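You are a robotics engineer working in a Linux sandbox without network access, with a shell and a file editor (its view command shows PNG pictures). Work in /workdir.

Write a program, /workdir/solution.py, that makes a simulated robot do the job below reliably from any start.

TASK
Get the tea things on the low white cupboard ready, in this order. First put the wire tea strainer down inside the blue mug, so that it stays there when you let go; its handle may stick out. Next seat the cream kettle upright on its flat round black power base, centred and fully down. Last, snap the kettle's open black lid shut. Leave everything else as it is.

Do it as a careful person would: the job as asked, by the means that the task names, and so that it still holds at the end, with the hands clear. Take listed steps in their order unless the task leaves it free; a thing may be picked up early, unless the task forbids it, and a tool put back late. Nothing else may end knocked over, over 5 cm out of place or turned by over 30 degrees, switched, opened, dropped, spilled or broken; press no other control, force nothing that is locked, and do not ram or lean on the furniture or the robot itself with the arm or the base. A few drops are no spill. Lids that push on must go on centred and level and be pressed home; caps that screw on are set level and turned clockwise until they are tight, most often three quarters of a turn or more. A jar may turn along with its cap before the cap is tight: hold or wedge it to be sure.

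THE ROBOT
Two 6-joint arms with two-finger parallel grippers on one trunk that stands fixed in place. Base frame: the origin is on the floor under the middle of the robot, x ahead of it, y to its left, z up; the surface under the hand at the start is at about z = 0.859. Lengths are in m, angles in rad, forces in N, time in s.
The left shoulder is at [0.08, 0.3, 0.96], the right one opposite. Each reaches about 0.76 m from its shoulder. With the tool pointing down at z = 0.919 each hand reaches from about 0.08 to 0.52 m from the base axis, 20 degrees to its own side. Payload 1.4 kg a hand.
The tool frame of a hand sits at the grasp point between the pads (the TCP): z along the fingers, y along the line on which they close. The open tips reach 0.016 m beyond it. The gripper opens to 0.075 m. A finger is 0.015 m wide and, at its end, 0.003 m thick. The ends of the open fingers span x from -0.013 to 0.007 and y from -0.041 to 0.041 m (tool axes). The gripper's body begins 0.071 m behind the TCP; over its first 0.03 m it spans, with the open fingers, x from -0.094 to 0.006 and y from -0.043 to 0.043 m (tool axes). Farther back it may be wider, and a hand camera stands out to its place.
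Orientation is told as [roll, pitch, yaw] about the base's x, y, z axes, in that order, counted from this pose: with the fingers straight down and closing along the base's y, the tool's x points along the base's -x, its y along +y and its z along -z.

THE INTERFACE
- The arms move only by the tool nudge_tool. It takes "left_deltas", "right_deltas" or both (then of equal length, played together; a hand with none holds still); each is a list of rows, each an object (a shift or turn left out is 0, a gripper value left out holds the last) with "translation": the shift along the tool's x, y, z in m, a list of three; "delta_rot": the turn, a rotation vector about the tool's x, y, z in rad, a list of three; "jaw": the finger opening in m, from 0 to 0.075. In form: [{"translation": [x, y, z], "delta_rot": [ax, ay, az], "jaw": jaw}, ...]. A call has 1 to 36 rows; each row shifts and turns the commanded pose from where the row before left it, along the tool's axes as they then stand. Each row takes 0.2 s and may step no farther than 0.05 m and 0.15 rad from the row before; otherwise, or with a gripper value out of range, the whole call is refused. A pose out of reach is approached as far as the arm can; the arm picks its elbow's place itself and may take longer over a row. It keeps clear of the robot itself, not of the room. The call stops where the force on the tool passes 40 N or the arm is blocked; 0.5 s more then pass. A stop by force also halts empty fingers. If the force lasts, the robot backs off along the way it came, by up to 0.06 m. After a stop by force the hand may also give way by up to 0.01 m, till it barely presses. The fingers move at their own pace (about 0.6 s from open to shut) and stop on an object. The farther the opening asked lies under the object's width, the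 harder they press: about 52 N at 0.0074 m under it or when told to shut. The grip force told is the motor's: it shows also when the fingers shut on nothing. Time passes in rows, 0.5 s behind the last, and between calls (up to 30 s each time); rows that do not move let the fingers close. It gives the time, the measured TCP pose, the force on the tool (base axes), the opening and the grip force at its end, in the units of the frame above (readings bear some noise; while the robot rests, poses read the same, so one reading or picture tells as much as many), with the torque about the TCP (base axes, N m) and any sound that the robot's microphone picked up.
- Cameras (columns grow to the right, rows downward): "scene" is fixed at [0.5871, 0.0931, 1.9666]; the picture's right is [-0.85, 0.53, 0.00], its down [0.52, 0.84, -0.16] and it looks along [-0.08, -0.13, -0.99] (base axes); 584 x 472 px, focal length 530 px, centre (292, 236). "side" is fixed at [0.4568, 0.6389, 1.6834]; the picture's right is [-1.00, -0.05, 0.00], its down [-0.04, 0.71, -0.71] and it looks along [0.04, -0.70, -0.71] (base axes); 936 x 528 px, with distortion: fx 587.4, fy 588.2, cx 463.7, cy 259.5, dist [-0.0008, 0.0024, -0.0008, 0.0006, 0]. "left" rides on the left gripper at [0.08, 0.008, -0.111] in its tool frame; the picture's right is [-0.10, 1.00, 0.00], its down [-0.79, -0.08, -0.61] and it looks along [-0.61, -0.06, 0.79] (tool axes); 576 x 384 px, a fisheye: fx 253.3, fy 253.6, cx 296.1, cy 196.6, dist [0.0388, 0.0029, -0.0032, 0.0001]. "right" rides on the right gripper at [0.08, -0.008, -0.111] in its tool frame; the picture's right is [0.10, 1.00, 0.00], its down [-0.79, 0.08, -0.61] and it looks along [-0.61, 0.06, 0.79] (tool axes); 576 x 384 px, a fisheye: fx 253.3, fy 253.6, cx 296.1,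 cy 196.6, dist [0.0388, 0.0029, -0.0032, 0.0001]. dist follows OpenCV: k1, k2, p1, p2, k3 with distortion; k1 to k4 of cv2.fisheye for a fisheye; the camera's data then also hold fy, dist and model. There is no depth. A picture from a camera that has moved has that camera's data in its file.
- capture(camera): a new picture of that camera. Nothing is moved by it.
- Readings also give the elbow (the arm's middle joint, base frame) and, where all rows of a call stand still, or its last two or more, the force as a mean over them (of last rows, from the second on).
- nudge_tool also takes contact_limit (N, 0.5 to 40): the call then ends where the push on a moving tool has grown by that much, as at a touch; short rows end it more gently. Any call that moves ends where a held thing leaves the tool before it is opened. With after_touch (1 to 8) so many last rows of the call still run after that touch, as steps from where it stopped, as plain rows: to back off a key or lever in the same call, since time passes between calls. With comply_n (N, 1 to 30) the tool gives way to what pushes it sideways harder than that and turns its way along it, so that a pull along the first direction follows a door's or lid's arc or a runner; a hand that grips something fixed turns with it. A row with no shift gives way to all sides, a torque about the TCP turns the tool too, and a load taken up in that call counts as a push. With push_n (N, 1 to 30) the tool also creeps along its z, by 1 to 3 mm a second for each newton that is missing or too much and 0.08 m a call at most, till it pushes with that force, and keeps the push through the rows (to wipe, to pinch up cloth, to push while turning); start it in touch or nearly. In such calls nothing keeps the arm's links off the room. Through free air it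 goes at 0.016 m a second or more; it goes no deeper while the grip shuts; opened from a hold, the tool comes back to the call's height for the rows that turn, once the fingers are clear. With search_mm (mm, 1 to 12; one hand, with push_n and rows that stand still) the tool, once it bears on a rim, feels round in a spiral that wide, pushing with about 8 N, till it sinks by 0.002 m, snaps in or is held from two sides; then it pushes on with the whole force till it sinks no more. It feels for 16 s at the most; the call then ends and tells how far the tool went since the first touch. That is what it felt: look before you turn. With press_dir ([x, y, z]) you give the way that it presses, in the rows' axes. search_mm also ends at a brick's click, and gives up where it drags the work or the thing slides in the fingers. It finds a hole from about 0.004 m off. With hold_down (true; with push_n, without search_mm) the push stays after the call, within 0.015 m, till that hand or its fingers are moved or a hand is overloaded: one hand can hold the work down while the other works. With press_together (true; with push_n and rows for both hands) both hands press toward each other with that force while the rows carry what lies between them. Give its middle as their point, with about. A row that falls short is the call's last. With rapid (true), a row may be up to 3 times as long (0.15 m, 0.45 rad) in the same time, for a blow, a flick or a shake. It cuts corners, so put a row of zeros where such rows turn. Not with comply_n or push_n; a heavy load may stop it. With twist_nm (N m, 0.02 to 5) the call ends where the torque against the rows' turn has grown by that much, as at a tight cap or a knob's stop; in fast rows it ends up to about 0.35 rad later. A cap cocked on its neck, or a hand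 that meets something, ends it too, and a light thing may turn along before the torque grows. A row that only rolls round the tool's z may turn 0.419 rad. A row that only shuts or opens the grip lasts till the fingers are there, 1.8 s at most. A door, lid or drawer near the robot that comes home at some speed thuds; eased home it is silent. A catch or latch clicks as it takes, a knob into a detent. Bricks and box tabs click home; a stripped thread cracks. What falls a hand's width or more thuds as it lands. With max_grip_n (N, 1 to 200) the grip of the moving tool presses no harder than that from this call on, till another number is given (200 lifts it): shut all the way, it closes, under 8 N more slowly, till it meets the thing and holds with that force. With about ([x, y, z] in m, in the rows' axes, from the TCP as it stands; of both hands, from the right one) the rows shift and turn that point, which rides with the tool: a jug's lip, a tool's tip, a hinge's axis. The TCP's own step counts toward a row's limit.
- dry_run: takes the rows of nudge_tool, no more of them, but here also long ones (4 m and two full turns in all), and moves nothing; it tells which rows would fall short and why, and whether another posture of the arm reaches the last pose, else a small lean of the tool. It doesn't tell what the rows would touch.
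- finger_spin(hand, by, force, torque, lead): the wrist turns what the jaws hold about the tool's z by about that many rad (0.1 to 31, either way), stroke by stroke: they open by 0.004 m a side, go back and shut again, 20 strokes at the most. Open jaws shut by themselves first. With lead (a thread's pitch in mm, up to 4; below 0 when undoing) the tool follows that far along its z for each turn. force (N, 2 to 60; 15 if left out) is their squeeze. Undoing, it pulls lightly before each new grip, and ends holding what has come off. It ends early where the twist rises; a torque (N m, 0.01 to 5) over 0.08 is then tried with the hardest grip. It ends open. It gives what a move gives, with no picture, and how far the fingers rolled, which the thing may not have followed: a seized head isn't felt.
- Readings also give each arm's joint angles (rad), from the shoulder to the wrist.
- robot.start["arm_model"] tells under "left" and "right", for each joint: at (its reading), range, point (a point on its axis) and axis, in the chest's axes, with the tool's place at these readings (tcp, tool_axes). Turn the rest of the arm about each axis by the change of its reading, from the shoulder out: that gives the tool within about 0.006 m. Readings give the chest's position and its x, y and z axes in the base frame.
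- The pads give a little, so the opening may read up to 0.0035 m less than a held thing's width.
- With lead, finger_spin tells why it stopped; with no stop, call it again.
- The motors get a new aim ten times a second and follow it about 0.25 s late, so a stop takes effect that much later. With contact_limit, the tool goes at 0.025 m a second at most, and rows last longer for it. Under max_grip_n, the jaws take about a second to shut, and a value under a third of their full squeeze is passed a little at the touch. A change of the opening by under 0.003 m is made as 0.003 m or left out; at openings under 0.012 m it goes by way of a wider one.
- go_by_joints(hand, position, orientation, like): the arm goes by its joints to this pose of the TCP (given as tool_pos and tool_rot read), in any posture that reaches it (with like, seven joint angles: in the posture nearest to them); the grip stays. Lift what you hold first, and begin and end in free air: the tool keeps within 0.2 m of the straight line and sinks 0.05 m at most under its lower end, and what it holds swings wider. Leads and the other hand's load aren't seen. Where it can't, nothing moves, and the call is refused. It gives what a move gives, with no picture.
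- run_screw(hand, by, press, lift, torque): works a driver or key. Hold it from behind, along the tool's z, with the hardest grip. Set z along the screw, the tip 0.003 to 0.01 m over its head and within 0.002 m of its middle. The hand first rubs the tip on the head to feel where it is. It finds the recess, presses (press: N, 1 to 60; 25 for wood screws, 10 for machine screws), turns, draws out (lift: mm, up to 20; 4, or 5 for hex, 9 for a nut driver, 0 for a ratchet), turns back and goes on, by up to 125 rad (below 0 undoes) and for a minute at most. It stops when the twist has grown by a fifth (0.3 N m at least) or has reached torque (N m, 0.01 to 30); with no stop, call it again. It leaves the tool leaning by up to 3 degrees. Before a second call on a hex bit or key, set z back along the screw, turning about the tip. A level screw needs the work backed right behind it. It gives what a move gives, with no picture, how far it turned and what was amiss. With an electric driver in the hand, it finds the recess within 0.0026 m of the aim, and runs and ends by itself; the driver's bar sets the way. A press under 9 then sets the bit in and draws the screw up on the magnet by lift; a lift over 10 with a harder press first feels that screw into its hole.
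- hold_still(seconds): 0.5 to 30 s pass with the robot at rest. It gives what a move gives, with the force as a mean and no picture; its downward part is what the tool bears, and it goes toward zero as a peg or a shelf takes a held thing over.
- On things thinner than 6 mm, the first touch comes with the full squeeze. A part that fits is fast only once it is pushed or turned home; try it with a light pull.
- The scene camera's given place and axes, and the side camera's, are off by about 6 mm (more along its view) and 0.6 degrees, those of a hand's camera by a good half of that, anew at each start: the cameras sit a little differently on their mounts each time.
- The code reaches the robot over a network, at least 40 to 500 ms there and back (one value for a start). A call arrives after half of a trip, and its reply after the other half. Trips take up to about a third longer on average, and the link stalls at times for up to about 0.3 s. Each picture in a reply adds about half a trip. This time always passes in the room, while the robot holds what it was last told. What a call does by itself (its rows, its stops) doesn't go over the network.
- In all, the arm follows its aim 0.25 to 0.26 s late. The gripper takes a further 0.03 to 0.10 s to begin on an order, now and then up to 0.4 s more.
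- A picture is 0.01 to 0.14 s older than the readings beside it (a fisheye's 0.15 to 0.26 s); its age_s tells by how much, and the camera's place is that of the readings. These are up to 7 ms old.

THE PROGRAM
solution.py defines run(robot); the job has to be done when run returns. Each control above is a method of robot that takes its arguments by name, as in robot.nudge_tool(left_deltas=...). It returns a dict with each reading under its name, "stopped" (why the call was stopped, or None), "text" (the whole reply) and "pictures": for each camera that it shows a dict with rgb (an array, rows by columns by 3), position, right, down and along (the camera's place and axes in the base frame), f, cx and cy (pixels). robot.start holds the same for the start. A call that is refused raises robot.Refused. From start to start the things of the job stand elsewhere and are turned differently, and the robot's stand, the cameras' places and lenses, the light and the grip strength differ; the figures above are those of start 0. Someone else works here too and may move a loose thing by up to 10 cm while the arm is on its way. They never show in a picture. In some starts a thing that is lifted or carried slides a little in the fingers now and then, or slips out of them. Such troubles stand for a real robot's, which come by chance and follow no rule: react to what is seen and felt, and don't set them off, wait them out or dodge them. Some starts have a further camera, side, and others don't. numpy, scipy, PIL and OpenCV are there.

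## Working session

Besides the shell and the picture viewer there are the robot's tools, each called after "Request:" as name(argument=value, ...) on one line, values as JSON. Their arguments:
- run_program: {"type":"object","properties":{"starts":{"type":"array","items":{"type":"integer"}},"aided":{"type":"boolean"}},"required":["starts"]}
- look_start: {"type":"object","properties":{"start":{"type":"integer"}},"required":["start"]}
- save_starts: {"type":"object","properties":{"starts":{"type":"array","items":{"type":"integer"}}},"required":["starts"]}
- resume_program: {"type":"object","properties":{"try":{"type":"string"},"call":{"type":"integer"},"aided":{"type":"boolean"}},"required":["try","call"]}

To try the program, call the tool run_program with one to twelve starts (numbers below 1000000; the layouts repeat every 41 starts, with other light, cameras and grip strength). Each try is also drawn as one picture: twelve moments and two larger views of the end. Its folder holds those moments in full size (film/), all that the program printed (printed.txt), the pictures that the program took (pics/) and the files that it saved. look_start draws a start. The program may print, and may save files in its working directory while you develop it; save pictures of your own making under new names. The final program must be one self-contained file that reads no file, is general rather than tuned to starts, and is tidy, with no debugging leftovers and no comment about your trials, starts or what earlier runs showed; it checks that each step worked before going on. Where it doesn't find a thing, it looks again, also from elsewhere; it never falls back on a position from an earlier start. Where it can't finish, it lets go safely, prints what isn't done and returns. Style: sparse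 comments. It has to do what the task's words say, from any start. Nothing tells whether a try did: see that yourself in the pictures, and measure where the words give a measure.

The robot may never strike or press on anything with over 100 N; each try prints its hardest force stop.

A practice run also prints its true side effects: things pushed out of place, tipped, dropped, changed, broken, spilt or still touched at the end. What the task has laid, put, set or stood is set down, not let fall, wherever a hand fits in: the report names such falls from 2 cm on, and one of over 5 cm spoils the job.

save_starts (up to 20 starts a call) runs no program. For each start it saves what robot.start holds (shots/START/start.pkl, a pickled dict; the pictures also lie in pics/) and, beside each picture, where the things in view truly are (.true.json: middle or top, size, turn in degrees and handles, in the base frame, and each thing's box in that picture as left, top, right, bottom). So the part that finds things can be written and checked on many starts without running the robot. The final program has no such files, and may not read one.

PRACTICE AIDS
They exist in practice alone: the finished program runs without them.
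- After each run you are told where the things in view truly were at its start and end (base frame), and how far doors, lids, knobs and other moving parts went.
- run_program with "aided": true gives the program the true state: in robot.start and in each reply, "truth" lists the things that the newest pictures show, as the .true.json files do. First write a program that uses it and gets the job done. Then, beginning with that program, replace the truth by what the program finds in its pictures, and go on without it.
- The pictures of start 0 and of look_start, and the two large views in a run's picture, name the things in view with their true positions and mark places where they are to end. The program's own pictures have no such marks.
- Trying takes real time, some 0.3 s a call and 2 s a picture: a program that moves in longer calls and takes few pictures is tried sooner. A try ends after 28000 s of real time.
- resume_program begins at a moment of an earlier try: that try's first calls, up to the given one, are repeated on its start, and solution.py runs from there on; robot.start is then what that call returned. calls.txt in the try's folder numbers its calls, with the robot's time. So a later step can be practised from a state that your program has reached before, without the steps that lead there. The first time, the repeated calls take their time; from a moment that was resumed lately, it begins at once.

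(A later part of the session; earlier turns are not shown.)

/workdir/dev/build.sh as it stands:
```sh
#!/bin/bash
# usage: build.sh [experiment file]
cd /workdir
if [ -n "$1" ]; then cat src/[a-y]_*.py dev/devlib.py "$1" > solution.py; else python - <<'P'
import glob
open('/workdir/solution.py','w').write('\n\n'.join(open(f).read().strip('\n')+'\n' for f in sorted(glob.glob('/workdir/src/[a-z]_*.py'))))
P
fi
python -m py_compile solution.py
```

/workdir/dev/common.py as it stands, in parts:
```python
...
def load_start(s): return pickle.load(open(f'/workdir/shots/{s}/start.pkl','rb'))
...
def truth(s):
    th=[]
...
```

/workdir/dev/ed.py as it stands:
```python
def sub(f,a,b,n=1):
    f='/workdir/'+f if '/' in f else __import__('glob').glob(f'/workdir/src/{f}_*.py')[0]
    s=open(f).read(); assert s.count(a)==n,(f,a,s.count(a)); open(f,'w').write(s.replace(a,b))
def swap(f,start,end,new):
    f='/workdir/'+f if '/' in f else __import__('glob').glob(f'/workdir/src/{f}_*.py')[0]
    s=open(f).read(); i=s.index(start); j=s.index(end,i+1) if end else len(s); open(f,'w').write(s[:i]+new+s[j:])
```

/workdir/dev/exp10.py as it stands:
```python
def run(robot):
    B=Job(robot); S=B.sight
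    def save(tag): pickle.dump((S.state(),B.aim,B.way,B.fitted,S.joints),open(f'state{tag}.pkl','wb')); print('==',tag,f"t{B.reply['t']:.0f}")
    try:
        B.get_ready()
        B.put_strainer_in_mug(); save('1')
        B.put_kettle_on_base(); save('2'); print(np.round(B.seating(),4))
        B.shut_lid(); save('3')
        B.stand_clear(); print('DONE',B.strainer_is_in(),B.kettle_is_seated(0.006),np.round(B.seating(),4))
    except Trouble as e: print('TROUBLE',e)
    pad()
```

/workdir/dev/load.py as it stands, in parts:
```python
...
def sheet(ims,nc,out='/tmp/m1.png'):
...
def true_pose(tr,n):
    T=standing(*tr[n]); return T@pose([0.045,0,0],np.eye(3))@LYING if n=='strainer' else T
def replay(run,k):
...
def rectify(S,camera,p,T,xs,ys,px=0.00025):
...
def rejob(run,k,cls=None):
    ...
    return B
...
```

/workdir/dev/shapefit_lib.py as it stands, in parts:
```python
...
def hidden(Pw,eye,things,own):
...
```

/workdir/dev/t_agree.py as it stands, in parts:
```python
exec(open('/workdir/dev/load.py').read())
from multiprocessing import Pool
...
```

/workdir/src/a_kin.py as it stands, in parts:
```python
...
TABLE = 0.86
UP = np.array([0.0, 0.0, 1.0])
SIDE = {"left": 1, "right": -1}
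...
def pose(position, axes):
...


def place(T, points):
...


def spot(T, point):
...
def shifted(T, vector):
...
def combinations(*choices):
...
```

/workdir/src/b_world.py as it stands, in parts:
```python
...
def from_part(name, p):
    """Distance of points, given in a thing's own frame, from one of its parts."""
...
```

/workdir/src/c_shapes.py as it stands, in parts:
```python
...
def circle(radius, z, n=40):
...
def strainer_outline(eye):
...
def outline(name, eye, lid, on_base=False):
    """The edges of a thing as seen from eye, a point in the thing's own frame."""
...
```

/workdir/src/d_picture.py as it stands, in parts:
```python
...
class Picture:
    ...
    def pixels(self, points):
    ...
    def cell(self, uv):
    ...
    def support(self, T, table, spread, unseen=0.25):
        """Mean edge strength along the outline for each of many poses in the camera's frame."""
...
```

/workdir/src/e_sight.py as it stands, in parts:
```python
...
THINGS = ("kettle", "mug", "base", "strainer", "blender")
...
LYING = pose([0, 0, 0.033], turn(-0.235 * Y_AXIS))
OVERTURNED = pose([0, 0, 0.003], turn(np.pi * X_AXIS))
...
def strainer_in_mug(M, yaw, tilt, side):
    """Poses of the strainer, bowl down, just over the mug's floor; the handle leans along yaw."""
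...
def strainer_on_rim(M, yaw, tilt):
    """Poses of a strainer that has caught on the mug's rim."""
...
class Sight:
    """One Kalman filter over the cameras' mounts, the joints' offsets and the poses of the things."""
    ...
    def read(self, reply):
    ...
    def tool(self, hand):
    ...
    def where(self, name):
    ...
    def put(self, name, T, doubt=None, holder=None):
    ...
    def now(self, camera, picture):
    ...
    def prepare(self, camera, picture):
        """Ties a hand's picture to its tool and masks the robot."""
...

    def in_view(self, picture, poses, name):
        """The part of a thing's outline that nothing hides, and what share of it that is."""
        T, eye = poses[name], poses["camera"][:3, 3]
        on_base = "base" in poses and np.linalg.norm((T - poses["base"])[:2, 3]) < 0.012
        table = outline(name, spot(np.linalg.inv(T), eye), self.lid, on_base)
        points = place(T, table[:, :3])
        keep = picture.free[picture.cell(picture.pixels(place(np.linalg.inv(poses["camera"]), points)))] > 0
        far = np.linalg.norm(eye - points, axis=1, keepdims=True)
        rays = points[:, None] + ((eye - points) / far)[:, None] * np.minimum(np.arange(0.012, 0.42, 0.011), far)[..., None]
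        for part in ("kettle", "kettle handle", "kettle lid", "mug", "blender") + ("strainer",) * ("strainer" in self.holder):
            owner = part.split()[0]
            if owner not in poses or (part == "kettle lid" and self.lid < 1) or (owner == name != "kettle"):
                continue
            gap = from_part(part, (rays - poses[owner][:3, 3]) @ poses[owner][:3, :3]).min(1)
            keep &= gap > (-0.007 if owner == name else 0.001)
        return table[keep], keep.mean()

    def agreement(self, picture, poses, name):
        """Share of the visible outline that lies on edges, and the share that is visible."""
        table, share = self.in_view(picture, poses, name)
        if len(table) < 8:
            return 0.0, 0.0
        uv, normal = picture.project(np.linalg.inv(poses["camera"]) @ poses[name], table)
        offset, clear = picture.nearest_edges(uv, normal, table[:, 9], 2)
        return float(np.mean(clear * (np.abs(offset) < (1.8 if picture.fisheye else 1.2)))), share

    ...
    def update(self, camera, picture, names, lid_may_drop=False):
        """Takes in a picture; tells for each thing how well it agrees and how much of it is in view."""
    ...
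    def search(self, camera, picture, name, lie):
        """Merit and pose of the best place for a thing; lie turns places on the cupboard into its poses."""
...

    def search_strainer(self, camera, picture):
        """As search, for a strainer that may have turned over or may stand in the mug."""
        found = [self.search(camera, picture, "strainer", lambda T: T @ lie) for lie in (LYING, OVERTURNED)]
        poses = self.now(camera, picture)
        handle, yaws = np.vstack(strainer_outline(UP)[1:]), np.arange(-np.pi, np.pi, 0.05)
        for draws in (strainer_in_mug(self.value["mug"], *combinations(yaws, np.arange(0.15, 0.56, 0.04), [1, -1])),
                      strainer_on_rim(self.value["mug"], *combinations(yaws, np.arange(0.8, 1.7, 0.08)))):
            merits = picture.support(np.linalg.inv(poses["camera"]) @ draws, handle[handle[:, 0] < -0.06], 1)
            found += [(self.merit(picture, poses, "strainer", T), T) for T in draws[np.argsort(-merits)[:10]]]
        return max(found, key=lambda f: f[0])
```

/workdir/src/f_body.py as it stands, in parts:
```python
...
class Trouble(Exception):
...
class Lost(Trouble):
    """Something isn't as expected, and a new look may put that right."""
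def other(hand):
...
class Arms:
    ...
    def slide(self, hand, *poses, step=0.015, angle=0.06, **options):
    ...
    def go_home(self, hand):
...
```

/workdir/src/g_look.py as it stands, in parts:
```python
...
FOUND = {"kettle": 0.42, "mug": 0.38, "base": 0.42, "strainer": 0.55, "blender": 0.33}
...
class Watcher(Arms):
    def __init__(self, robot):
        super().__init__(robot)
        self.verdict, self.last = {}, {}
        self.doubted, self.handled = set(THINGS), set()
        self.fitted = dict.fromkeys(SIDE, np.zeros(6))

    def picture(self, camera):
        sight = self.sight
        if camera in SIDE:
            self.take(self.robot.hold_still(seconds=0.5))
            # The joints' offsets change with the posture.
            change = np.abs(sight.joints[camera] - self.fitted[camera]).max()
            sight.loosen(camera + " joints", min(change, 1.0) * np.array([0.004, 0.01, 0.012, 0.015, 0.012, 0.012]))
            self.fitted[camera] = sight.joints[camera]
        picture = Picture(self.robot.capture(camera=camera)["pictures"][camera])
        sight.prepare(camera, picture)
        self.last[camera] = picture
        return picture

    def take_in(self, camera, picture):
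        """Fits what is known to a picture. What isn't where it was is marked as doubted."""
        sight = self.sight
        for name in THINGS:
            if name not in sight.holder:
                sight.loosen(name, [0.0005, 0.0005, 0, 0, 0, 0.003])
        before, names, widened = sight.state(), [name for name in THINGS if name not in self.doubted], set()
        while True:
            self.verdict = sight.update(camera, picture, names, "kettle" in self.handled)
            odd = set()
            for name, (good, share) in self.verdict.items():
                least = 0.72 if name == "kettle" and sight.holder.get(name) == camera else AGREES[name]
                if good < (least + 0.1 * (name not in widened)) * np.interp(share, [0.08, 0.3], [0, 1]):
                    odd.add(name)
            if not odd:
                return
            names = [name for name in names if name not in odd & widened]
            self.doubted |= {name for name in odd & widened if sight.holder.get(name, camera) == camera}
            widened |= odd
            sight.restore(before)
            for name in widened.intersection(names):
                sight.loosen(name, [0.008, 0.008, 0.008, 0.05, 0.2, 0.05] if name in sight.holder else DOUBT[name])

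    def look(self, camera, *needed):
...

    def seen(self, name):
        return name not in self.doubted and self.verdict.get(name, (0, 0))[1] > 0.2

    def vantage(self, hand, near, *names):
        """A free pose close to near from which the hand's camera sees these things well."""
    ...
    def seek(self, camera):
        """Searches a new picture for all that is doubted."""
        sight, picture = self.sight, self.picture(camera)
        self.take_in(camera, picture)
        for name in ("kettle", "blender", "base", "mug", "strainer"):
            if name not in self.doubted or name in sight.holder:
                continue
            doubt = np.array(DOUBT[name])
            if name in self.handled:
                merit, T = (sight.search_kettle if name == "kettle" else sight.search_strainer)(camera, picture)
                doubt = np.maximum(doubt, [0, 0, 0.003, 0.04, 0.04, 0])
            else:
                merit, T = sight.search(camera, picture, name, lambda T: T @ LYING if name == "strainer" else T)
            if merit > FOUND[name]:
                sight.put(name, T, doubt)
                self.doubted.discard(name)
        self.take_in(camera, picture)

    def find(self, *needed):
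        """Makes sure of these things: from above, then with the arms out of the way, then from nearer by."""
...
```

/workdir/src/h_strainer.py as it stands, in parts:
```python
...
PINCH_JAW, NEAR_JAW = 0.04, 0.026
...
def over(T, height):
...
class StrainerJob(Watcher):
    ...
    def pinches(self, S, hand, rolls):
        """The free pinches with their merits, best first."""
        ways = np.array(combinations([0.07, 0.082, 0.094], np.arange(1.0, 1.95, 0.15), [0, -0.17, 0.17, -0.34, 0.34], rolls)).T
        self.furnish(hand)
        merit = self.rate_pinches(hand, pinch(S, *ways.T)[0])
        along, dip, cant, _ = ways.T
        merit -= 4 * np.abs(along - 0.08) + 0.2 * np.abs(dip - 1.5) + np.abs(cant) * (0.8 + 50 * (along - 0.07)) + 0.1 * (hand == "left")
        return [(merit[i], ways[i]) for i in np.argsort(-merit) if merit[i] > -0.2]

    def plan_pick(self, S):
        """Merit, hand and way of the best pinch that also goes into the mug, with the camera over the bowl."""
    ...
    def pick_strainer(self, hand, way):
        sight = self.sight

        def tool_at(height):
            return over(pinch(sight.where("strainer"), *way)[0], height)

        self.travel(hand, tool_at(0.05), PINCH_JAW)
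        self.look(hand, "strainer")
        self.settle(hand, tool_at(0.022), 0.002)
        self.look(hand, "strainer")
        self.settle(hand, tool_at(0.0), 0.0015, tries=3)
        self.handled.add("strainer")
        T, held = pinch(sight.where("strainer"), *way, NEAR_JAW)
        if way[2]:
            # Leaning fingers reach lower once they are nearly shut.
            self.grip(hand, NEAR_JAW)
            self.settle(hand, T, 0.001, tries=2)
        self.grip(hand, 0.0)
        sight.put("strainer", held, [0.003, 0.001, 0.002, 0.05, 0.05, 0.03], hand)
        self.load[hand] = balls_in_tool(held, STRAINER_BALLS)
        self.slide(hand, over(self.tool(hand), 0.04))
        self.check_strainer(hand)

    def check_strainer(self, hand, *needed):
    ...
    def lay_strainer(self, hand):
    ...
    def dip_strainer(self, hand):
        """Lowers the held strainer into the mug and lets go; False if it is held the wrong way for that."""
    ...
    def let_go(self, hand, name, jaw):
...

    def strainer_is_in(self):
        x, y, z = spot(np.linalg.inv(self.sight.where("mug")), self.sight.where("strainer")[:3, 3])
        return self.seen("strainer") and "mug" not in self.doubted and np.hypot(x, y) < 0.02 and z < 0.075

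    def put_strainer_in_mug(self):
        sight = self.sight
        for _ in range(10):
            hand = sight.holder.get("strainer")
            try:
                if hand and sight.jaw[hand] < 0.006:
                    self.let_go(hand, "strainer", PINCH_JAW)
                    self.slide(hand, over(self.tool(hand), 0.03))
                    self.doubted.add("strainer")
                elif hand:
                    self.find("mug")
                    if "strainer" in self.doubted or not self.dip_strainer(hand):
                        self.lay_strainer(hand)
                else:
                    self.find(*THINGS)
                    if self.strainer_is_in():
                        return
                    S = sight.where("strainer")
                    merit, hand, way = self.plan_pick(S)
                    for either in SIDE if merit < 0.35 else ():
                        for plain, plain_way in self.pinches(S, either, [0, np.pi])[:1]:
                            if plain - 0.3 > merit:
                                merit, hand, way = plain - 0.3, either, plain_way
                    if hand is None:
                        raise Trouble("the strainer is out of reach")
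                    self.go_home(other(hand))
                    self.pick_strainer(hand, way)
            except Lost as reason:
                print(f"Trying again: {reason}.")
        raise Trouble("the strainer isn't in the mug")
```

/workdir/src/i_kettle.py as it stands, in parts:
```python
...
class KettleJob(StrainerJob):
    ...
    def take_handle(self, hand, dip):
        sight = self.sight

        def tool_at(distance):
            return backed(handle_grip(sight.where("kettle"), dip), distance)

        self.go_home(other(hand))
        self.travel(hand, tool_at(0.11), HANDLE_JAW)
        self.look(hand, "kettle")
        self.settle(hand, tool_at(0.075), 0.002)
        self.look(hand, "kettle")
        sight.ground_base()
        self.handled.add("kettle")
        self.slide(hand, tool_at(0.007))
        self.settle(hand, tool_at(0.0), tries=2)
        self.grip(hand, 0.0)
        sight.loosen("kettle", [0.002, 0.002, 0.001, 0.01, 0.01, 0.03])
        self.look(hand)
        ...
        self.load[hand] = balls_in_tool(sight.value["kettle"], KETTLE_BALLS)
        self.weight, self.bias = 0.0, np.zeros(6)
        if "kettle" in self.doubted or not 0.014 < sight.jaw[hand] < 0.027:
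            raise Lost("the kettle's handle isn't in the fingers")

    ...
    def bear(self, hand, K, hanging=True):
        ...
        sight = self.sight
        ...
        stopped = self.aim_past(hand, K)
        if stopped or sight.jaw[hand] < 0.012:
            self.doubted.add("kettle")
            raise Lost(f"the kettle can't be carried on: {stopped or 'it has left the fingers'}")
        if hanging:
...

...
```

View /tmp/m1.png

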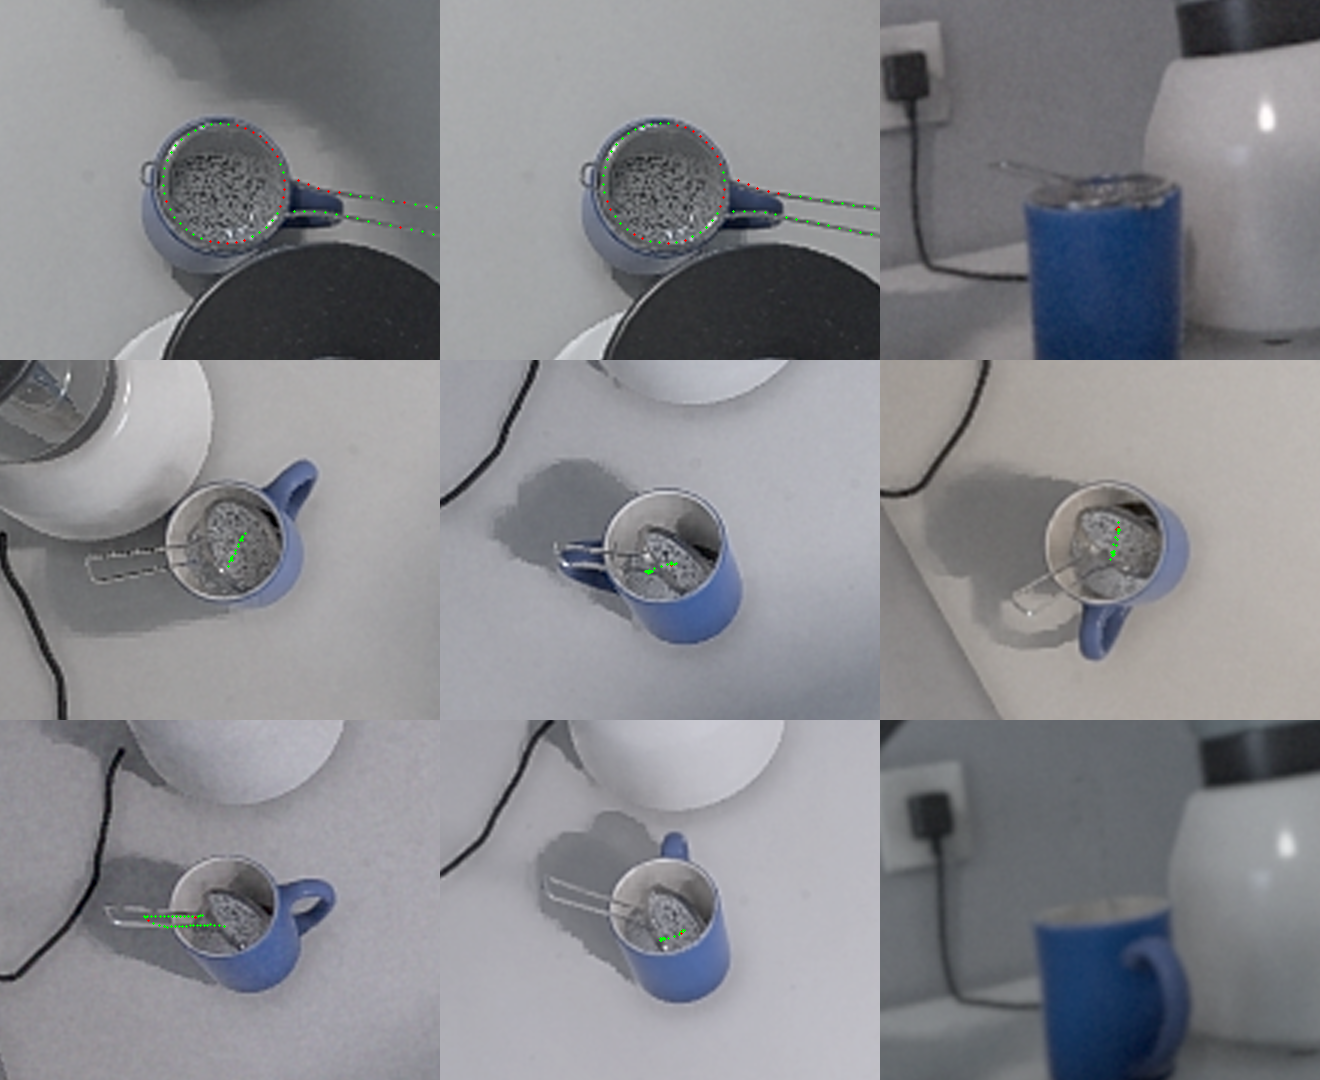

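```bash
cd /workdir; export OMP_NUM_THREADS=1; cat > /tmp/t.py <<'P'
exec(open('/workdir/dev/load.py').read())
def tex(S,c,p):
    M=np.linalg.inv(S.now(c,p)['camera'])@S.where('mug')
    pts=np.vstack([circle(r,0.09,int(r*3000))[0] for r in np.arange(0.004,0.029,0.003)])
    f=np.abs(p.light-cv2.GaussianBlur(p.light,(0,0),1.5)); v=f[p.cell(p.pixels(place(M,pts)))]
    lit=(p.grey>np.percentile(p.grey,45))
    return np.percentile(v,[40,60])/np.median(f[lit]),np.percentile(v,[40,60])*100
E=[]
for s in range(40):
    st=load_start(s); tr=truth(s); S=Sight(); S.read(st); p=Picture(st['pictures']['scene']); S.prepare('scene',p)
    for n in tr: S.put(n,true_pose(tr,n))
    v=S.update('scene',p,THINGS); E.append(np.r_[s,v['mug'],np.concatenate(tex(S,'scene',p))])
E=np.array(E); print(E[np.argsort(-E[:,3])[:6]].round(2)); print(E[np.argsort(-E[:,5])[:4]].round(2)); print(np.median(E,0).round(2))
for run,k in (('028_start10',19),('028_start4',48),('028_start9',56),('028_start0',71),('027_start1',42),('027_start6',51)):
    S,c,p=replay(run,k); S.update(c,p,THINGS); s=int(run.split('t')[-1]); print(run,np.concatenate(tex(S,c,p)).round(2),E[s,3:].round(2))
P
python /tmp/t.py
```

```text
[[39.    0.67  1.    6.09 10.41  1.42  2.42]
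 [16.    0.6   0.95  5.77 11.31  1.53  2.99]
 [ 7.    0.7   1.    5.   11.05  1.53  3.38]
 [ 0.    0.57  1.    4.78  9.12  1.85  3.53]
 [10.    0.12  1.    4.74  9.28  1.83  3.59]
 [15.    0.72  1.    4.48 10.04  1.35  3.02]]
[[18.    0.53  1.    3.13  5.36  1.91  3.28]
 [25.    0.67  1.    3.03  5.1   1.87  3.14]
 [ 0.    0.57  1.    4.78  9.12  1.85  3.53]
 [10.    0.12  1.    4.74  9.28  1.83  3.59]]
[19.5   0.59  1.    3.07  5.38  1.36  2.44]
028_start10 [10.49 18.73  3.74  6.68] [4.74 9.28 1.83 3.59]
028_start4 [10.31 16.98  3.53  5.81] [3.29 5.99 1.35 2.45]
028_start9 [ 9.85 17.51  3.56  6.33] [2.97 4.84 1.2  1.97]
028_start0 [10.91 16.65  3.44  5.25] [4.78 9.12 1.85 3.53]
027_start1 [5.29 9.3  3.44 6.04] [2.3  4.13 1.57 2.81]
027_start6 [13.36 22.76  3.08  5.25] [3.96 7.55 1.02 1.94]
```

```bash
cd /workdir; export OMP_NUM_THREADS=1; python - <<'P'
exec(open('/workdir/dev/ed.py').read())
swap('e','    def search_strainer',None,'''    def search_at_mug(self, camera, picture, on_rim):
        """Merit and pose of the best place for the strainer on the mug's rim, or else leaning in the mug."""
        poses, yaws = self.now(camera, picture), np.arange(-np.pi, np.pi, 0.05)
        if on_rim:
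            draws = strainer_on_rim(self.value["mug"], *combinations(yaws, np.arange(1.2, 1.7, 0.06)))
        else:
            draws = strainer_in_mug(self.value["mug"], *combinations(yaws, np.arange(0.42, 0.63, 0.04), 1))
        handle = np.vstack(strainer_outline(UP)[1:])
        merits = picture.support(np.linalg.inv(poses["camera"]) @ draws, handle[handle[:, 0] < -0.06], 1)
        return merits.max(), draws[merits.argmax()]

    def search_strainer(self, camera, picture):
        """As search, for a strainer that may have turned over or may have caught on the mug's rim."""
        if camera == "scene" and self.mesh_in_mug(picture):
            return self.search_at_mug(camera, picture, True)
        return max((self.search(camera, picture, "strainer", lambda T: T @ lie) for lie in (LYING, OVERTURNED)), key=lambda f: f[0])

    def mesh_in_mug(self, picture):
        """Whether the mesh's speckle fills the mug's mouth in the view from above; None if that is hidden."""
        poses = self.now("scene", picture)
        mouth = place(poses["mug"], np.vstack([circle(r, 0.09, int(3000 * r))[0] for r in np.arange(0.004, 0.029, 0.003)]))
        mouth = mouth[self.unhidden(picture, poses, mouth, "mug")]
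        if len(mouth) < 150:
            return None
        speckle = np.abs(picture.light - cv2.GaussianBlur(picture.light, (0, 0), 1.5))
        return np.percentile(speckle[picture.cell(picture.pixels(place(np.linalg.inv(poses["camera"]), mouth)))], 40) > 0.024
''')
swap('e','    def in_view','    def agreement','''    def unhidden(self, picture, poses, points, name):
        """Which points on a thing the camera sees."""
        eye = poses["camera"][:3, 3]
        keep = picture.free[picture.cell(picture.pixels(place(np.linalg.inv(poses["camera"]), points)))] > 0
        far = np.linalg.norm(eye - points, axis=1, keepdims=True)
        rays = points[:, None] + ((eye - points) / far)[:, None] * np.minimum(np.arange(0.012, 0.42, 0.011), far)[..., None]
        for part in ("kettle", "kettle handle", "kettle lid", "mug", "blender") + ("strainer",) * ("strainer" in self.holder):
            owner = part.split()[0]
            if owner not in poses or (part == "kettle lid" and self.lid < 1) or (owner == name != "kettle"):
                continue
            gap = from_part(part, (rays - poses[owner][:3, 3]) @ poses[owner][:3, :3]).min(1)
            keep &= gap > (-0.007 if owner == name else 0.001)
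        return keep

    def in_view(self, picture, poses, name):
        """The part of a thing's outline that nothing hides, and what share of it that is."""
        T = poses[name]
        on_base = "base" in poses and np.linalg.norm((T - poses["base"])[:2, 3]) < 0.012
        table = outline(name, spot(np.linalg.inv(T), poses["camera"][:3, 3]), self.lid, on_base)
        keep = self.unhidden(picture, poses, place(T, table[:, :3]), name)
        return table[keep], keep.mean()

''')
sub('g','self.doubted, self.handled = set(THINGS), set()','self.doubted, self.handled, self.watched = set(THINGS), set(), set(THINGS)')
sub('g','[name for name in THINGS if name not in self.doubted], set()','[name for name in THINGS if name in self.watched - self.doubted], set()')
sub('g','if name not in self.doubted or name in sight.holder:','if name not in self.doubted & self.watched or name in sight.holder:')
sub('h','np.arange(1.0, 1.95, 0.15)','np.arange(0.85, 2.45, 0.15)')
sub('h','''        self.slide(hand, over(self.tool(hand), 0.04))
        self.check_strainer(hand)''','''        on_rim = self.tool(hand)[2, 3] > TABLE + 0.06
        self.slide(hand, shifted(self.tool(hand), 0.055 * UP) if on_rim else over(self.tool(hand), 0.04))
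        self.check_strainer(hand)''')
swap('h','    def strainer_is_in',None,'''    def strainer_is_in(self):
        """The mesh has to show in the mug's mouth, and no handle may lie across the rim."""
        sight = self.sight
        x, y, z = spot(np.linalg.inv(sight.where("mug")), sight.where("strainer")[:3, 3])
        seen_in = "strainer" not in self.doubted and np.hypot(x, y) < 0.02 and z < 0.075
        for hand in SIDE:
            self.go_home(hand)
        self.find("mug")
        self.look("scene")
        mesh = sight.mesh_in_mug(self.last["scene"])
        if mesh is None:
            return seen_in
        if not mesh:
            return False
        if seen_in:
            return True
        sight.put("strainer", sight.search_at_mug("scene", self.last["scene"], False)[1])
        self.doubted.add("strainer")
        return sight.search_at_mug("scene", self.last["scene"], True)[0] < FOUND["strainer"]

    def choose_pinch(self):
        """A pinch that leads into the mug, or else one by which the strainer can be laid down elsewhere."""
        S = self.sight.where("strainer")
        merit, hand, way = self.plan_pick(S)
        for either in SIDE if merit < 0.35 else ():
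            for plain, plain_way in self.pinches(S, either, [0, np.pi])[:1]:
                if plain - 0.3 > merit:
                    merit, hand, way = plain - 0.3, either, plain_way
        if hand is None:
            raise Trouble("the strainer is out of reach")
        return hand, way

    def put_strainer_in_mug(self):
        sight = self.sight
        for _ in range(14):
            hand = sight.holder.get("strainer")
            try:
                if hand and sight.jaw[hand] < 0.006:
                    self.let_go(hand, "strainer", PINCH_JAW)
                    self.doubted.add("strainer")
                    self.slide(hand, over(self.tool(hand), 0.03))
                elif hand:
                    self.find("mug")
                    if "strainer" in self.doubted or not self.dip_strainer(hand):
                        self.lay_strainer(hand)
                elif "strainer" in self.handled and self.strainer_is_in():
                    self.watched.discard("strainer")
                    self.doubted.discard("strainer")
                    return
                else:
                    self.find(*THINGS)
                    hand, way = self.choose_pinch()
                    self.go_home(other(hand))
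                    self.pick_strainer(hand, way)
            except Lost as reason:
                print(f"Trying again: {reason}.")
        raise Trouble("the strainer isn't in the mug")
''')
sub('g','''    def seen(self, name):
        return name not in self.doubted and self.verdict.get(name, (0, 0))[1] > 0.2

''','')
sub('i','''        self.weight, self.bias = 0.0, np.zeros(6)
''','''        self.weight, self.bias, self.hold = 0.0, np.zeros(6), sight.jaw[hand]
''')
sub('i','''        if stopped or sight.jaw[hand] < 0.012:
            self.doubted.add("kettle")
            raise Lost(f"the kettle can't be carried on: {stopped or 'it has left the fingers'}")''','''        if stopped or abs(sight.jaw[hand] - self.hold) > 0.002:
            self.doubted.add("kettle")
            raise Lost(f"the kettle can't be carried on: {stopped or 'it has slipped in the fingers'}")''')
P
cat > /tmp/t.py <<'P'
exec(open('/workdir/dev/load.py').read())
for run,k in (('028_start10',19),('028_start10',67),('028_start4',48),('028_start9',56),('028_start0',71),('027_start1',42),('027_start6',51),('027_start6',4)):
    B=rejob(run,k); S=B.sight; p=B.last['scene']; m,T=S.search_at_mug('scene',p,True)
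    print(run,S.mesh_in_mug(p),round(m,2),round(S.search_at_mug('scene',p,False)[0],2))
    if k==19: S.put('strainer',T); print(B.plan_pick(T),B.choose_pinch())
P
python /tmp/t.py; python - <<'P'
exec(open('/workdir/dev/load.py').read())
ims=[]
for s in (5,23,32,38,24,30):
    st=load_start(s); tr=truth(s); S=Sight(); S.read(st); p=Picture(st['pictures']['scene']); S.prepare('scene',p)
    for n in tr: S.put(n,true_pose(tr,n))
    S.update('scene',p,THINGS); B=S.where('base')
    im=rectify(S,'scene',p,pose(B[:3,3]+[0,0,0.02],np.eye(3)),(-0.22,0.2),(-0.2,0.2),0.0008).transpose(1,0,2)[::-1,::-1].copy(); cv2.putText(im,str(s),(5,25),0,0.9,(255,255,0),2); ims.append(im)
sheet(ims,3)
P
```

```text
028_start10 True 0.63 0.64
(np.float64(-0.13817810329775218), 'right', array([0.07  , 2.35  , 0.    , 3.1416])) ('right', array([0.07  , 2.35  , 0.    , 3.1416]))
028_start10 True 0.9 0.74
028_start4 True 0.4 0.89
028_start9 True 0.12 0.82
028_start0 True 0.08 0.57
027_start1 True 0.18 0.93
027_start6 True 0.23 0.93
027_start6 False 0.29 0.42
```

View /tmp/m1.png

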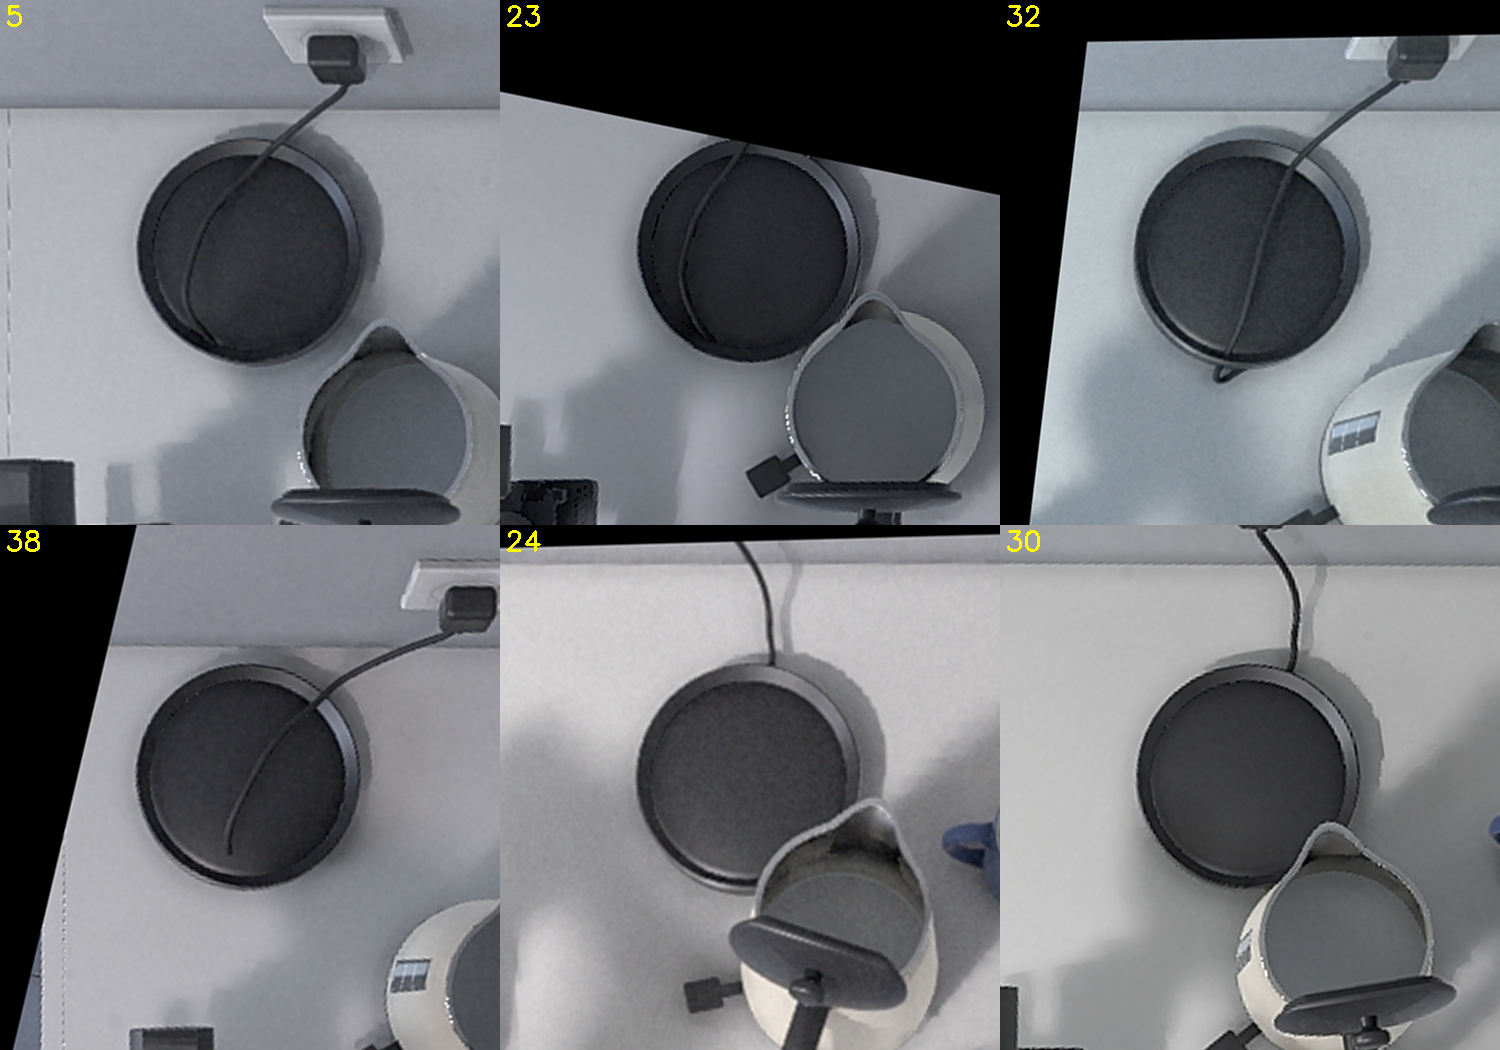

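```bash
cd /workdir; dev/build.sh dev/exp10.py; sed -i "s/def pad(): print('\\\\n'\*1500)/def pad(): print((' '*70+'\\\\n')*40+'.')/" dev/devlib.py; grep -n "def pad" dev/devlib.py; dev/build.sh dev/exp10.py
```

```text
42:def pad(): print((' '*70+'\n')*40+'.')
```

Request:
run_program(starts=[5,23,32,38])

```text
start 5: the program ran to its end; ended at 758 s after 623 calls; force stops 0; side effects: none; picture: runs/029_start5/film.png
truly, at the start (base frame, m): tea strainer middle [0.506, -0.146, 0.884], turned 0.0 degrees; mug top [0.684, -0.056, 0.867], turned -83.0 degrees; kettle middle [0.519, 0.07, 0.958], turned -180.0 degrees; kettle base top [0.717, 0.209, 0.877], turned 82.0 degrees; kettle lid middle [0.497, 0.069, 1.116], turned to 81.9 degrees (shut 0.0, open 82.0); kettle switch middle [0.495, 0.167, 0.882], turned to -0.0 degrees (shut 0.0, open 14.0); blender speed dial middle [0.477, -0.29, 0.945], turned to 0.0 degrees (shut 0.0, open 120.0); right cupboard door middle [0.367, -0.244, 0.67], turned to 0.0 degrees (shut 0.0, open 108.0); left cupboard door middle [0.367, 0.204, 0.67], turned to 0.0 degrees (shut 0.0, open 108.0); blender middle [0.57, -0.29, 0.935], turned -90.0 degrees; blender drive middle [0.57, -0.29, 1.006], turned to 0.0 degrees (shut 0.0, open 180.0); kettle base middle [0.717, 0.209, 0.871], turned 82.0 degrees; blender jug middle [0.57, -0.315, 1.113], turned -90.0 degrees; kettle base cord middle [0.749, 0.198, 0.909]; blender lid middle [0.57, -0.29, 1.222], turned -90.0 degrees; mug middle [0.686, -0.074, 0.907], turned -83.0 degrees
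truly, at the end (base frame, m): tea strainer middle [0.706, -0.053, 0.954], turned -163.0 degrees; mug top [0.693, -0.057, 0.867], turned -84.0 degrees; kettle middle [0.708, 0.209, 0.978], turned 162.0 degrees; kettle base top [0.744, 0.205, 0.877], turned 76.0 degrees; kettle lid middle [0.73, 0.195, 1.082], turned to 2.8 degrees (shut 0.0, open 82.0); kettle switch middle [0.718, 0.312, 0.908], turned to 0.0 degrees (shut 0.0, open 14.0); kettle base cord middle [0.77, 0.195, 0.899]; kettle base middle [0.744, 0.205, 0.871], turned 76.0 degrees; kettle base plug middle [0.828, 0.11, 1.02], turned -90.0 degrees; blender speed dial middle [0.477, -0.29, 0.945], turned to 0.0 degrees (shut 0.0, open 120.0); blender jug middle [0.57, -0.315, 1.113], turned -90.0 degrees; blender lid middle [0.57, -0.29, 1.222], turned -90.0 degrees; blender drive middle [0.57, -0.29, 1.006], turned to 0.0 degrees (shut 0.0, open 180.0); mug middle [0.695, -0.075, 0.907], turned -84.0 degrees; blender middle [0.57, -0.29, 0.935], turned -90.0 degrees; left cupboard door middle [0.367, 0.204, 0.67], turned to 0.0 degrees (shut 0.0, open 108.0)
truly, parts that move: kettle lid turns from 0 (shut) to 82 (open) degrees: 81.9 at the start, 2.8 to 82 on the way, 2.8 at the end; kettle switch turns from 0 (shut) to 14 (open) degrees: -0 at the start, -0 to -0 on the way, 0 at the end; blender speed dial turns from 0 (shut) to 120 (open) degrees: 0 at the start, 0 to 0 on the way, 0 at the end; right cupboard door turns from 0 (shut) to 108 (open) degrees: 0 at the start, 0 to 0 on the way, 0 at the end; left cupboard door turns from 0 (shut) to 108 (open) degrees: 0 at the start, 0 to 0 on the way, 0 at the end; blender drive turns from 0 (shut) to 180 (open) degrees: 0 at the start, 0 to 0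 on the way, 0 at the end
            
                                                                      
                                                                      
                                                                      
                                                                      
                                                                      
                                                                      
                                                                      
                                                                      
                                                                      
                                                                      
                                                                      
                                                                      
                                                                      
                                                                      
                                                                      
                                                                      
                                                                      
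                                                                      
                                                                      
                                                                      
                                                                      
                                                                      
                                                                      
                                                                      
                                                                      
                                                                      
                                                                      
                                                                      
                                                                      
                                                                      
                                                                      
                                                                      
                                                                      
                                                                      
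                                                                      
.

start 23: the program ran to its end; ended at 856 s after 633 calls; force stops 0; side effects: none; picture: runs/029_start23/film.png
truly, at the start (base frame, m): tea strainer middle [0.421, -0.218, 0.884], turned -90.0 degrees; mug top [0.556, -0.17, 0.867], turned 173.0 degrees; kettle middle [0.518, 0.019, 0.958], turned -180.0 degrees; kettle base top [0.675, 0.131, 0.877], turned 84.0 degrees; kettle lid middle [0.496, 0.019, 1.116], turned to 82.0 degrees (shut 0.0, open 82.0); blender speed dial middle [0.477, -0.34, 0.945], turned to 0.0 degrees (shut 0.0, open 120.0); kettle switch middle [0.493, 0.116, 0.882], turned to 0.0 degrees (shut 0.0, open 14.0); right cupboard door middle [0.367, -0.294, 0.67], turned to 0.0 degrees (shut 0.0, open 108.0); left cupboard door middle [0.367, 0.154, 0.67], turned to 0.0 degrees (shut 0.0, open 108.0); blender middle [0.57, -0.34, 0.935], turned -90.0 degrees; mug middle [0.538, -0.168, 0.907], turned 173.0 degrees; blender drive middle [0.57, -0.34, 1.006], turned to 0.0 degrees (shut 0.0, open 180.0); kettle base middle [0.675, 0.131, 0.871], turned 84.0 degrees; blender jug middle [0.57, -0.365, 1.113], turned -90.0 degrees; kettle base cord middle [0.72, 0.134, 0.91]; blender lid middle [0.57, -0.34, 1.222], turned -90.0 degrees
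truly, at the end (base frame, m): tea strainer middle [0.57, -0.167, 0.954], turned -170.0 degrees; mug top [0.557, -0.17, 0.867], turned 173.0 degrees; kettle middle [0.673, 0.134, 0.978], turned 159.0 degrees; kettle base top [0.703, 0.127, 0.877], turned 75.0 degrees; kettle lid middle [0.646, 0.133, 1.136], turned to 81.8 degrees (shut 0.0, open 82.0); kettle switch middle [0.689, 0.236, 0.908], turned to 0.0 degrees (shut 0.0, open 14.0); kettle base middle [0.703, 0.127, 0.871], turned 75.0 degrees; kettle base cord middle [0.741, 0.136, 0.899]; blender speed dial middle [0.477, -0.34, 0.945], turned to 0.0 degrees (shut 0.0, open 120.0); kettle base plug middle [0.828, 0.06, 1.02], turned -90.0 degrees; blender jug middle [0.57, -0.365, 1.113], turned -90.0 degrees; blender lid middle [0.57, -0.34, 1.222], turned -90.0 degrees; blender drive middle [0.57, -0.34, 1.006], turned to 0.0 degrees (shut 0.0, open 180.0); blender middle [0.57, -0.34, 0.935], turned -90.0 degrees; mug middle [0.54, -0.168, 0.907], turned 173.0 degrees; left cupboard door middle [0.367, 0.154, 0.67], turned to 0.0 degrees (shut 0.0, open 108.0)
truly, parts that move: kettle lid turns from 0 (shut) to 82 (open) degrees: 82 at the start, 81.8 to 82 on the way, 81.8 at the end; blender speed dial turns from 0 (shut) to 120 (open) degrees: 0 at the start, 0 to 0 on the way, 0 at the end; kettle switch turns from 0 (shut) to 14 (open) degrees: 0 at the start, 0 to 0 on the way, 0 at the end; right cupboard door turns from 0 (shut) to 108 (open) degrees: 0 at the start, 0 to 0 on the way, 0 at the end; left cupboard door turns from 0 (shut) to 108 (open) degrees: 0 at the start, 0 to 0 on the way, 0 at the end; blender drive turns from 0 (shut) to 180 (open) degrees: 0 at the start, 0 to 0 on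 the way, 0 at the end
            
                                                                      
                                                                      
                                                                      
                                                                      
                                                                      
                                                                      
                                                                      
                                                                      
                                                                      
                                                                      
                                                                      
                                                                      
                                                                      
                                                                      
                                                                      
                                                                      
                                                                      
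                                                                      
                                                                      
                                                                      
                                                                      
                                                                      
                                                                      
                                                                      
                                                                      
                                                                      
                                                                      
                                                                      
                                                                      
                                                                      
                                                                      
                                                                      
                                                                      
                                                                      
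                                                                      
.

start 32: the program ran to its end; ended at 255 s after 128 calls; force stops 0; side effects: none; picture: runs/029_start32/film.png
truly, at the start (base frame, m): tea strainer middle [0.471, -0.217, 0.884], turned 90.0 degrees; mug top [0.619, -0.198, 0.867], turned 2.0 degrees; kettle middle [0.569, -0.03, 0.958], turned -180.0 degrees; kettle base top [0.767, 0.109, 0.877], turned 91.0 degrees; kettle lid middle [0.547, -0.031, 1.116], turned to 81.9 degrees (shut 0.0, open 82.0); blender speed dial middle [0.527, -0.39, 0.945], turned to 0.0 degrees (shut 0.0, open 120.0); right cupboard door middle [0.417, -0.344, 0.67], turned to 0.0 degrees (shut 0.0, open 108.0); blender middle [0.62, -0.39, 0.935], turned -90.0 degrees; mug middle [0.637, -0.197, 0.907], turned 2.0 degrees; kettle switch middle [0.545, 0.067, 0.882], turned to -0.0 degrees (shut 0.0, open 14.0); left cupboard door middle [0.417, 0.104, 0.67], turned to 0.0 degrees (shut 0.0, open 108.0); blender jug middle [0.62, -0.415, 1.113], turned -90.0 degrees; blender lid middle [0.62, -0.39, 1.222], turned -90.0 degrees; blender cord middle [0.812, -0.29, 0.889]; kettle base middle [0.767, 0.109, 0.872], turned 91.0 degrees; kettle base cord middle [0.783, 0.08, 0.906]
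truly, at the end (base frame, m): tea strainer middle [0.516, -0.196, 0.863], turned 116.0 degrees; mug top [0.619, -0.198, 0.867], turned 2.0 degrees; kettle middle [0.569, -0.03, 0.958], turned -180.0 degrees; kettle base top [0.767, 0.109, 0.877], turned 91.0 degrees; kettle lid middle [0.547, -0.031, 1.116], turned to 81.9 degrees (shut 0.0, open 82.0); mug middle [0.637, -0.197, 0.907], turned 2.0 degrees; blender middle [0.62, -0.39, 0.935], turned -90.0 degrees; blender jug middle [0.62, -0.415, 1.113], turned -90.0 degrees; kettle switch middle [0.545, 0.067, 0.882], turned to -0.0 degrees (shut 0.0, open 14.0); blender cord middle [0.812, -0.29, 0.889]; right cupboard door middle [0.417, -0.344, 0.67], turned to 0.0 degrees (shut 0.0, open 108.0); blender lid middle [0.62, -0.39, 1.222], turned -90.0 degrees; blender plug middle [0.878, -0.25, 1.02], turned -90.0 degrees; kettle base cord middle [0.783, 0.08, 0.906]; kettle base middle [0.767, 0.109, 0.872], turned 91.0 degrees; kettle base plug middle [0.878, 0.01, 1.02], turned -90.0 degrees
truly, parts that move: kettle lid turns from 0 (shut) to 82 (open) degrees: 81.9 at the start, 81.9 to 81.9 on the way, 81.9 at the end; blender speed dial turns from 0 (shut) to 120 (open) degrees: 0 at the start, 0 to 0 on the way, 0 at the end; right cupboard door turns from 0 (shut) to 108 (open) degrees: 0 at the start, 0 to 0 on the way, 0 at the end; kettle switch turns from 0 (shut) to 14 (open) degrees: -0 at the start, -0 to -0 on the way, -0 at the end; left cupboard door turns from 0 (shut) to 108 (open) degrees: 0 at the start, 0 to 0 on the way, 0 at the end
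            
                                                                      
                                                                      
                                                                      
                                                                      
                                                                      
                                                                      
                                                                      
                                                                      
                                                                      
                                                                      
                                                                      
                                                                      
                                                                      
                                                                      
                                                                      
                                                                      
                                                                      
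                                                                      
                                                                      
                                                                      
                                                                      
                                                                      
                                                                      
                                                                      
                                                                      
                                                                      
                                                                      
                                                                      
                                                                      
                                                                      
                                                                      
                                                                      
                                                                      
                                                                      
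                                                                      
.

start 38: the program ran to its end; ended at 701 s after 725 calls; force stops 1, the hardest at 40 N; side effects: none; picture: runs/029_start38/film.png
truly, at the start (base frame, m): tea strainer middle [0.44, -0.13, 0.884], turned -90.0 degrees; mug top [0.69, -0.094, 0.867], turned -173.0 degrees; kettle middle [0.519, 0.07, 0.958], turned -180.0 degrees; kettle base top [0.727, 0.262, 0.877], turned 80.0 degrees; kettle lid middle [0.497, 0.069, 1.116], turned to 81.9 degrees (shut 0.0, open 82.0); kettle switch middle [0.495, 0.167, 0.882], turned to -0.0 degrees (shut 0.0, open 14.0); blender speed dial middle [0.477, -0.29, 0.945], turned to 0.0 degrees (shut 0.0, open 120.0); right cupboard door middle [0.367, -0.244, 0.67], turned to 0.0 degrees (shut 0.0, open 108.0); left cupboard door middle [0.367, 0.204, 0.67], turned to 0.0 degrees (shut 0.0, open 108.0); blender middle [0.57, -0.29, 0.935], turned -90.0 degrees; blender jug middle [0.57, -0.315, 1.113], turned -90.0 degrees; kettle base middle [0.727, 0.262, 0.871], turned 80.0 degrees; kettle base cord middle [0.754, 0.21, 0.914]; blender lid middle [0.57, -0.29, 1.222], turned -90.0 degrees; mug middle [0.672, -0.096, 0.907], turned -173.0 degrees
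truly, at the end (base frame, m): tea strainer middle [0.708, -0.1, 0.95], turned 176.0 degrees; mug top [0.69, -0.097, 0.867], turned -176.0 degrees; kettle middle [0.515, 0.06, 0.958], turned 174.0 degrees; kettle base top [0.749, 0.283, 0.877], turned 53.0 degrees; kettle lid middle [0.493, 0.061, 1.116], turned to 81.9 degrees (shut 0.0, open 82.0); kettle switch middle [0.501, 0.158, 0.882], turned to 0.0 degrees (shut 0.0, open 14.0); blender speed dial middle [0.477, -0.29, 0.945], turned to 0.0 degrees (shut 0.0, open 120.0); blender jug middle [0.57, -0.315, 1.113], turned -90.0 degrees; blender lid middle [0.57, -0.29, 1.222], turned -90.0 degrees; mug middle [0.672, -0.099, 0.907], turned -176.0 degrees; blender middle [0.57, -0.29, 0.935], turned -90.0 degrees; left cupboard door middle [0.367, 0.204, 0.67], turned to 0.0 degrees (shut 0.0, open 108.0); kettle base cord middle [0.772, 0.228, 0.912]; kettle base plug middle [0.828, 0.11, 1.02], turned -90.0 degrees; kettle base middle [0.749, 0.283, 0.871], turned 53.0 degrees
truly, parts that move: kettle lid turns from 0 (shut) to 82 (open) degrees: 81.9 at the start, 81.7 to 82 on the way, 81.9 at the end; kettle switch turns from 0 (shut) to 14 (open) degrees: -0 at the start, -0 to -0 on the way, 0 at the end; blender speed dial turns from 0 (shut) to 120 (open) degrees: 0 at the start, 0 to 0 on the way, 0 at the end; right cupboard door turns from 0 (shut) to 108 (open) degrees: 0 at the start, 0 to 0 on the way, 0 at the end; left cupboard door turns from 0 (shut) to 108 (open) degrees: 0 at the start, 0 to 0 on the way, 0 at the end
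            
                                                                      
                                                                      
                                                                      
                                                                      
                                                                      
                                                                      
                                                                      
                                                                      
                                                                      
                                                                      
                                                                      
                                                                      
                                                                      
                                                                      
                                                                      
                                                                      
                                                                      
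                                                                      
                                                                      
                                                                      
                                                                      
                                                                      
                                                                      
                                                                      
                                                                      
                                                                      
                                                                      
                                                                      
                                                                      
                                                                      
                                                                      
                                                                      
                                                                      
                                                                      
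                                                                      
.
```

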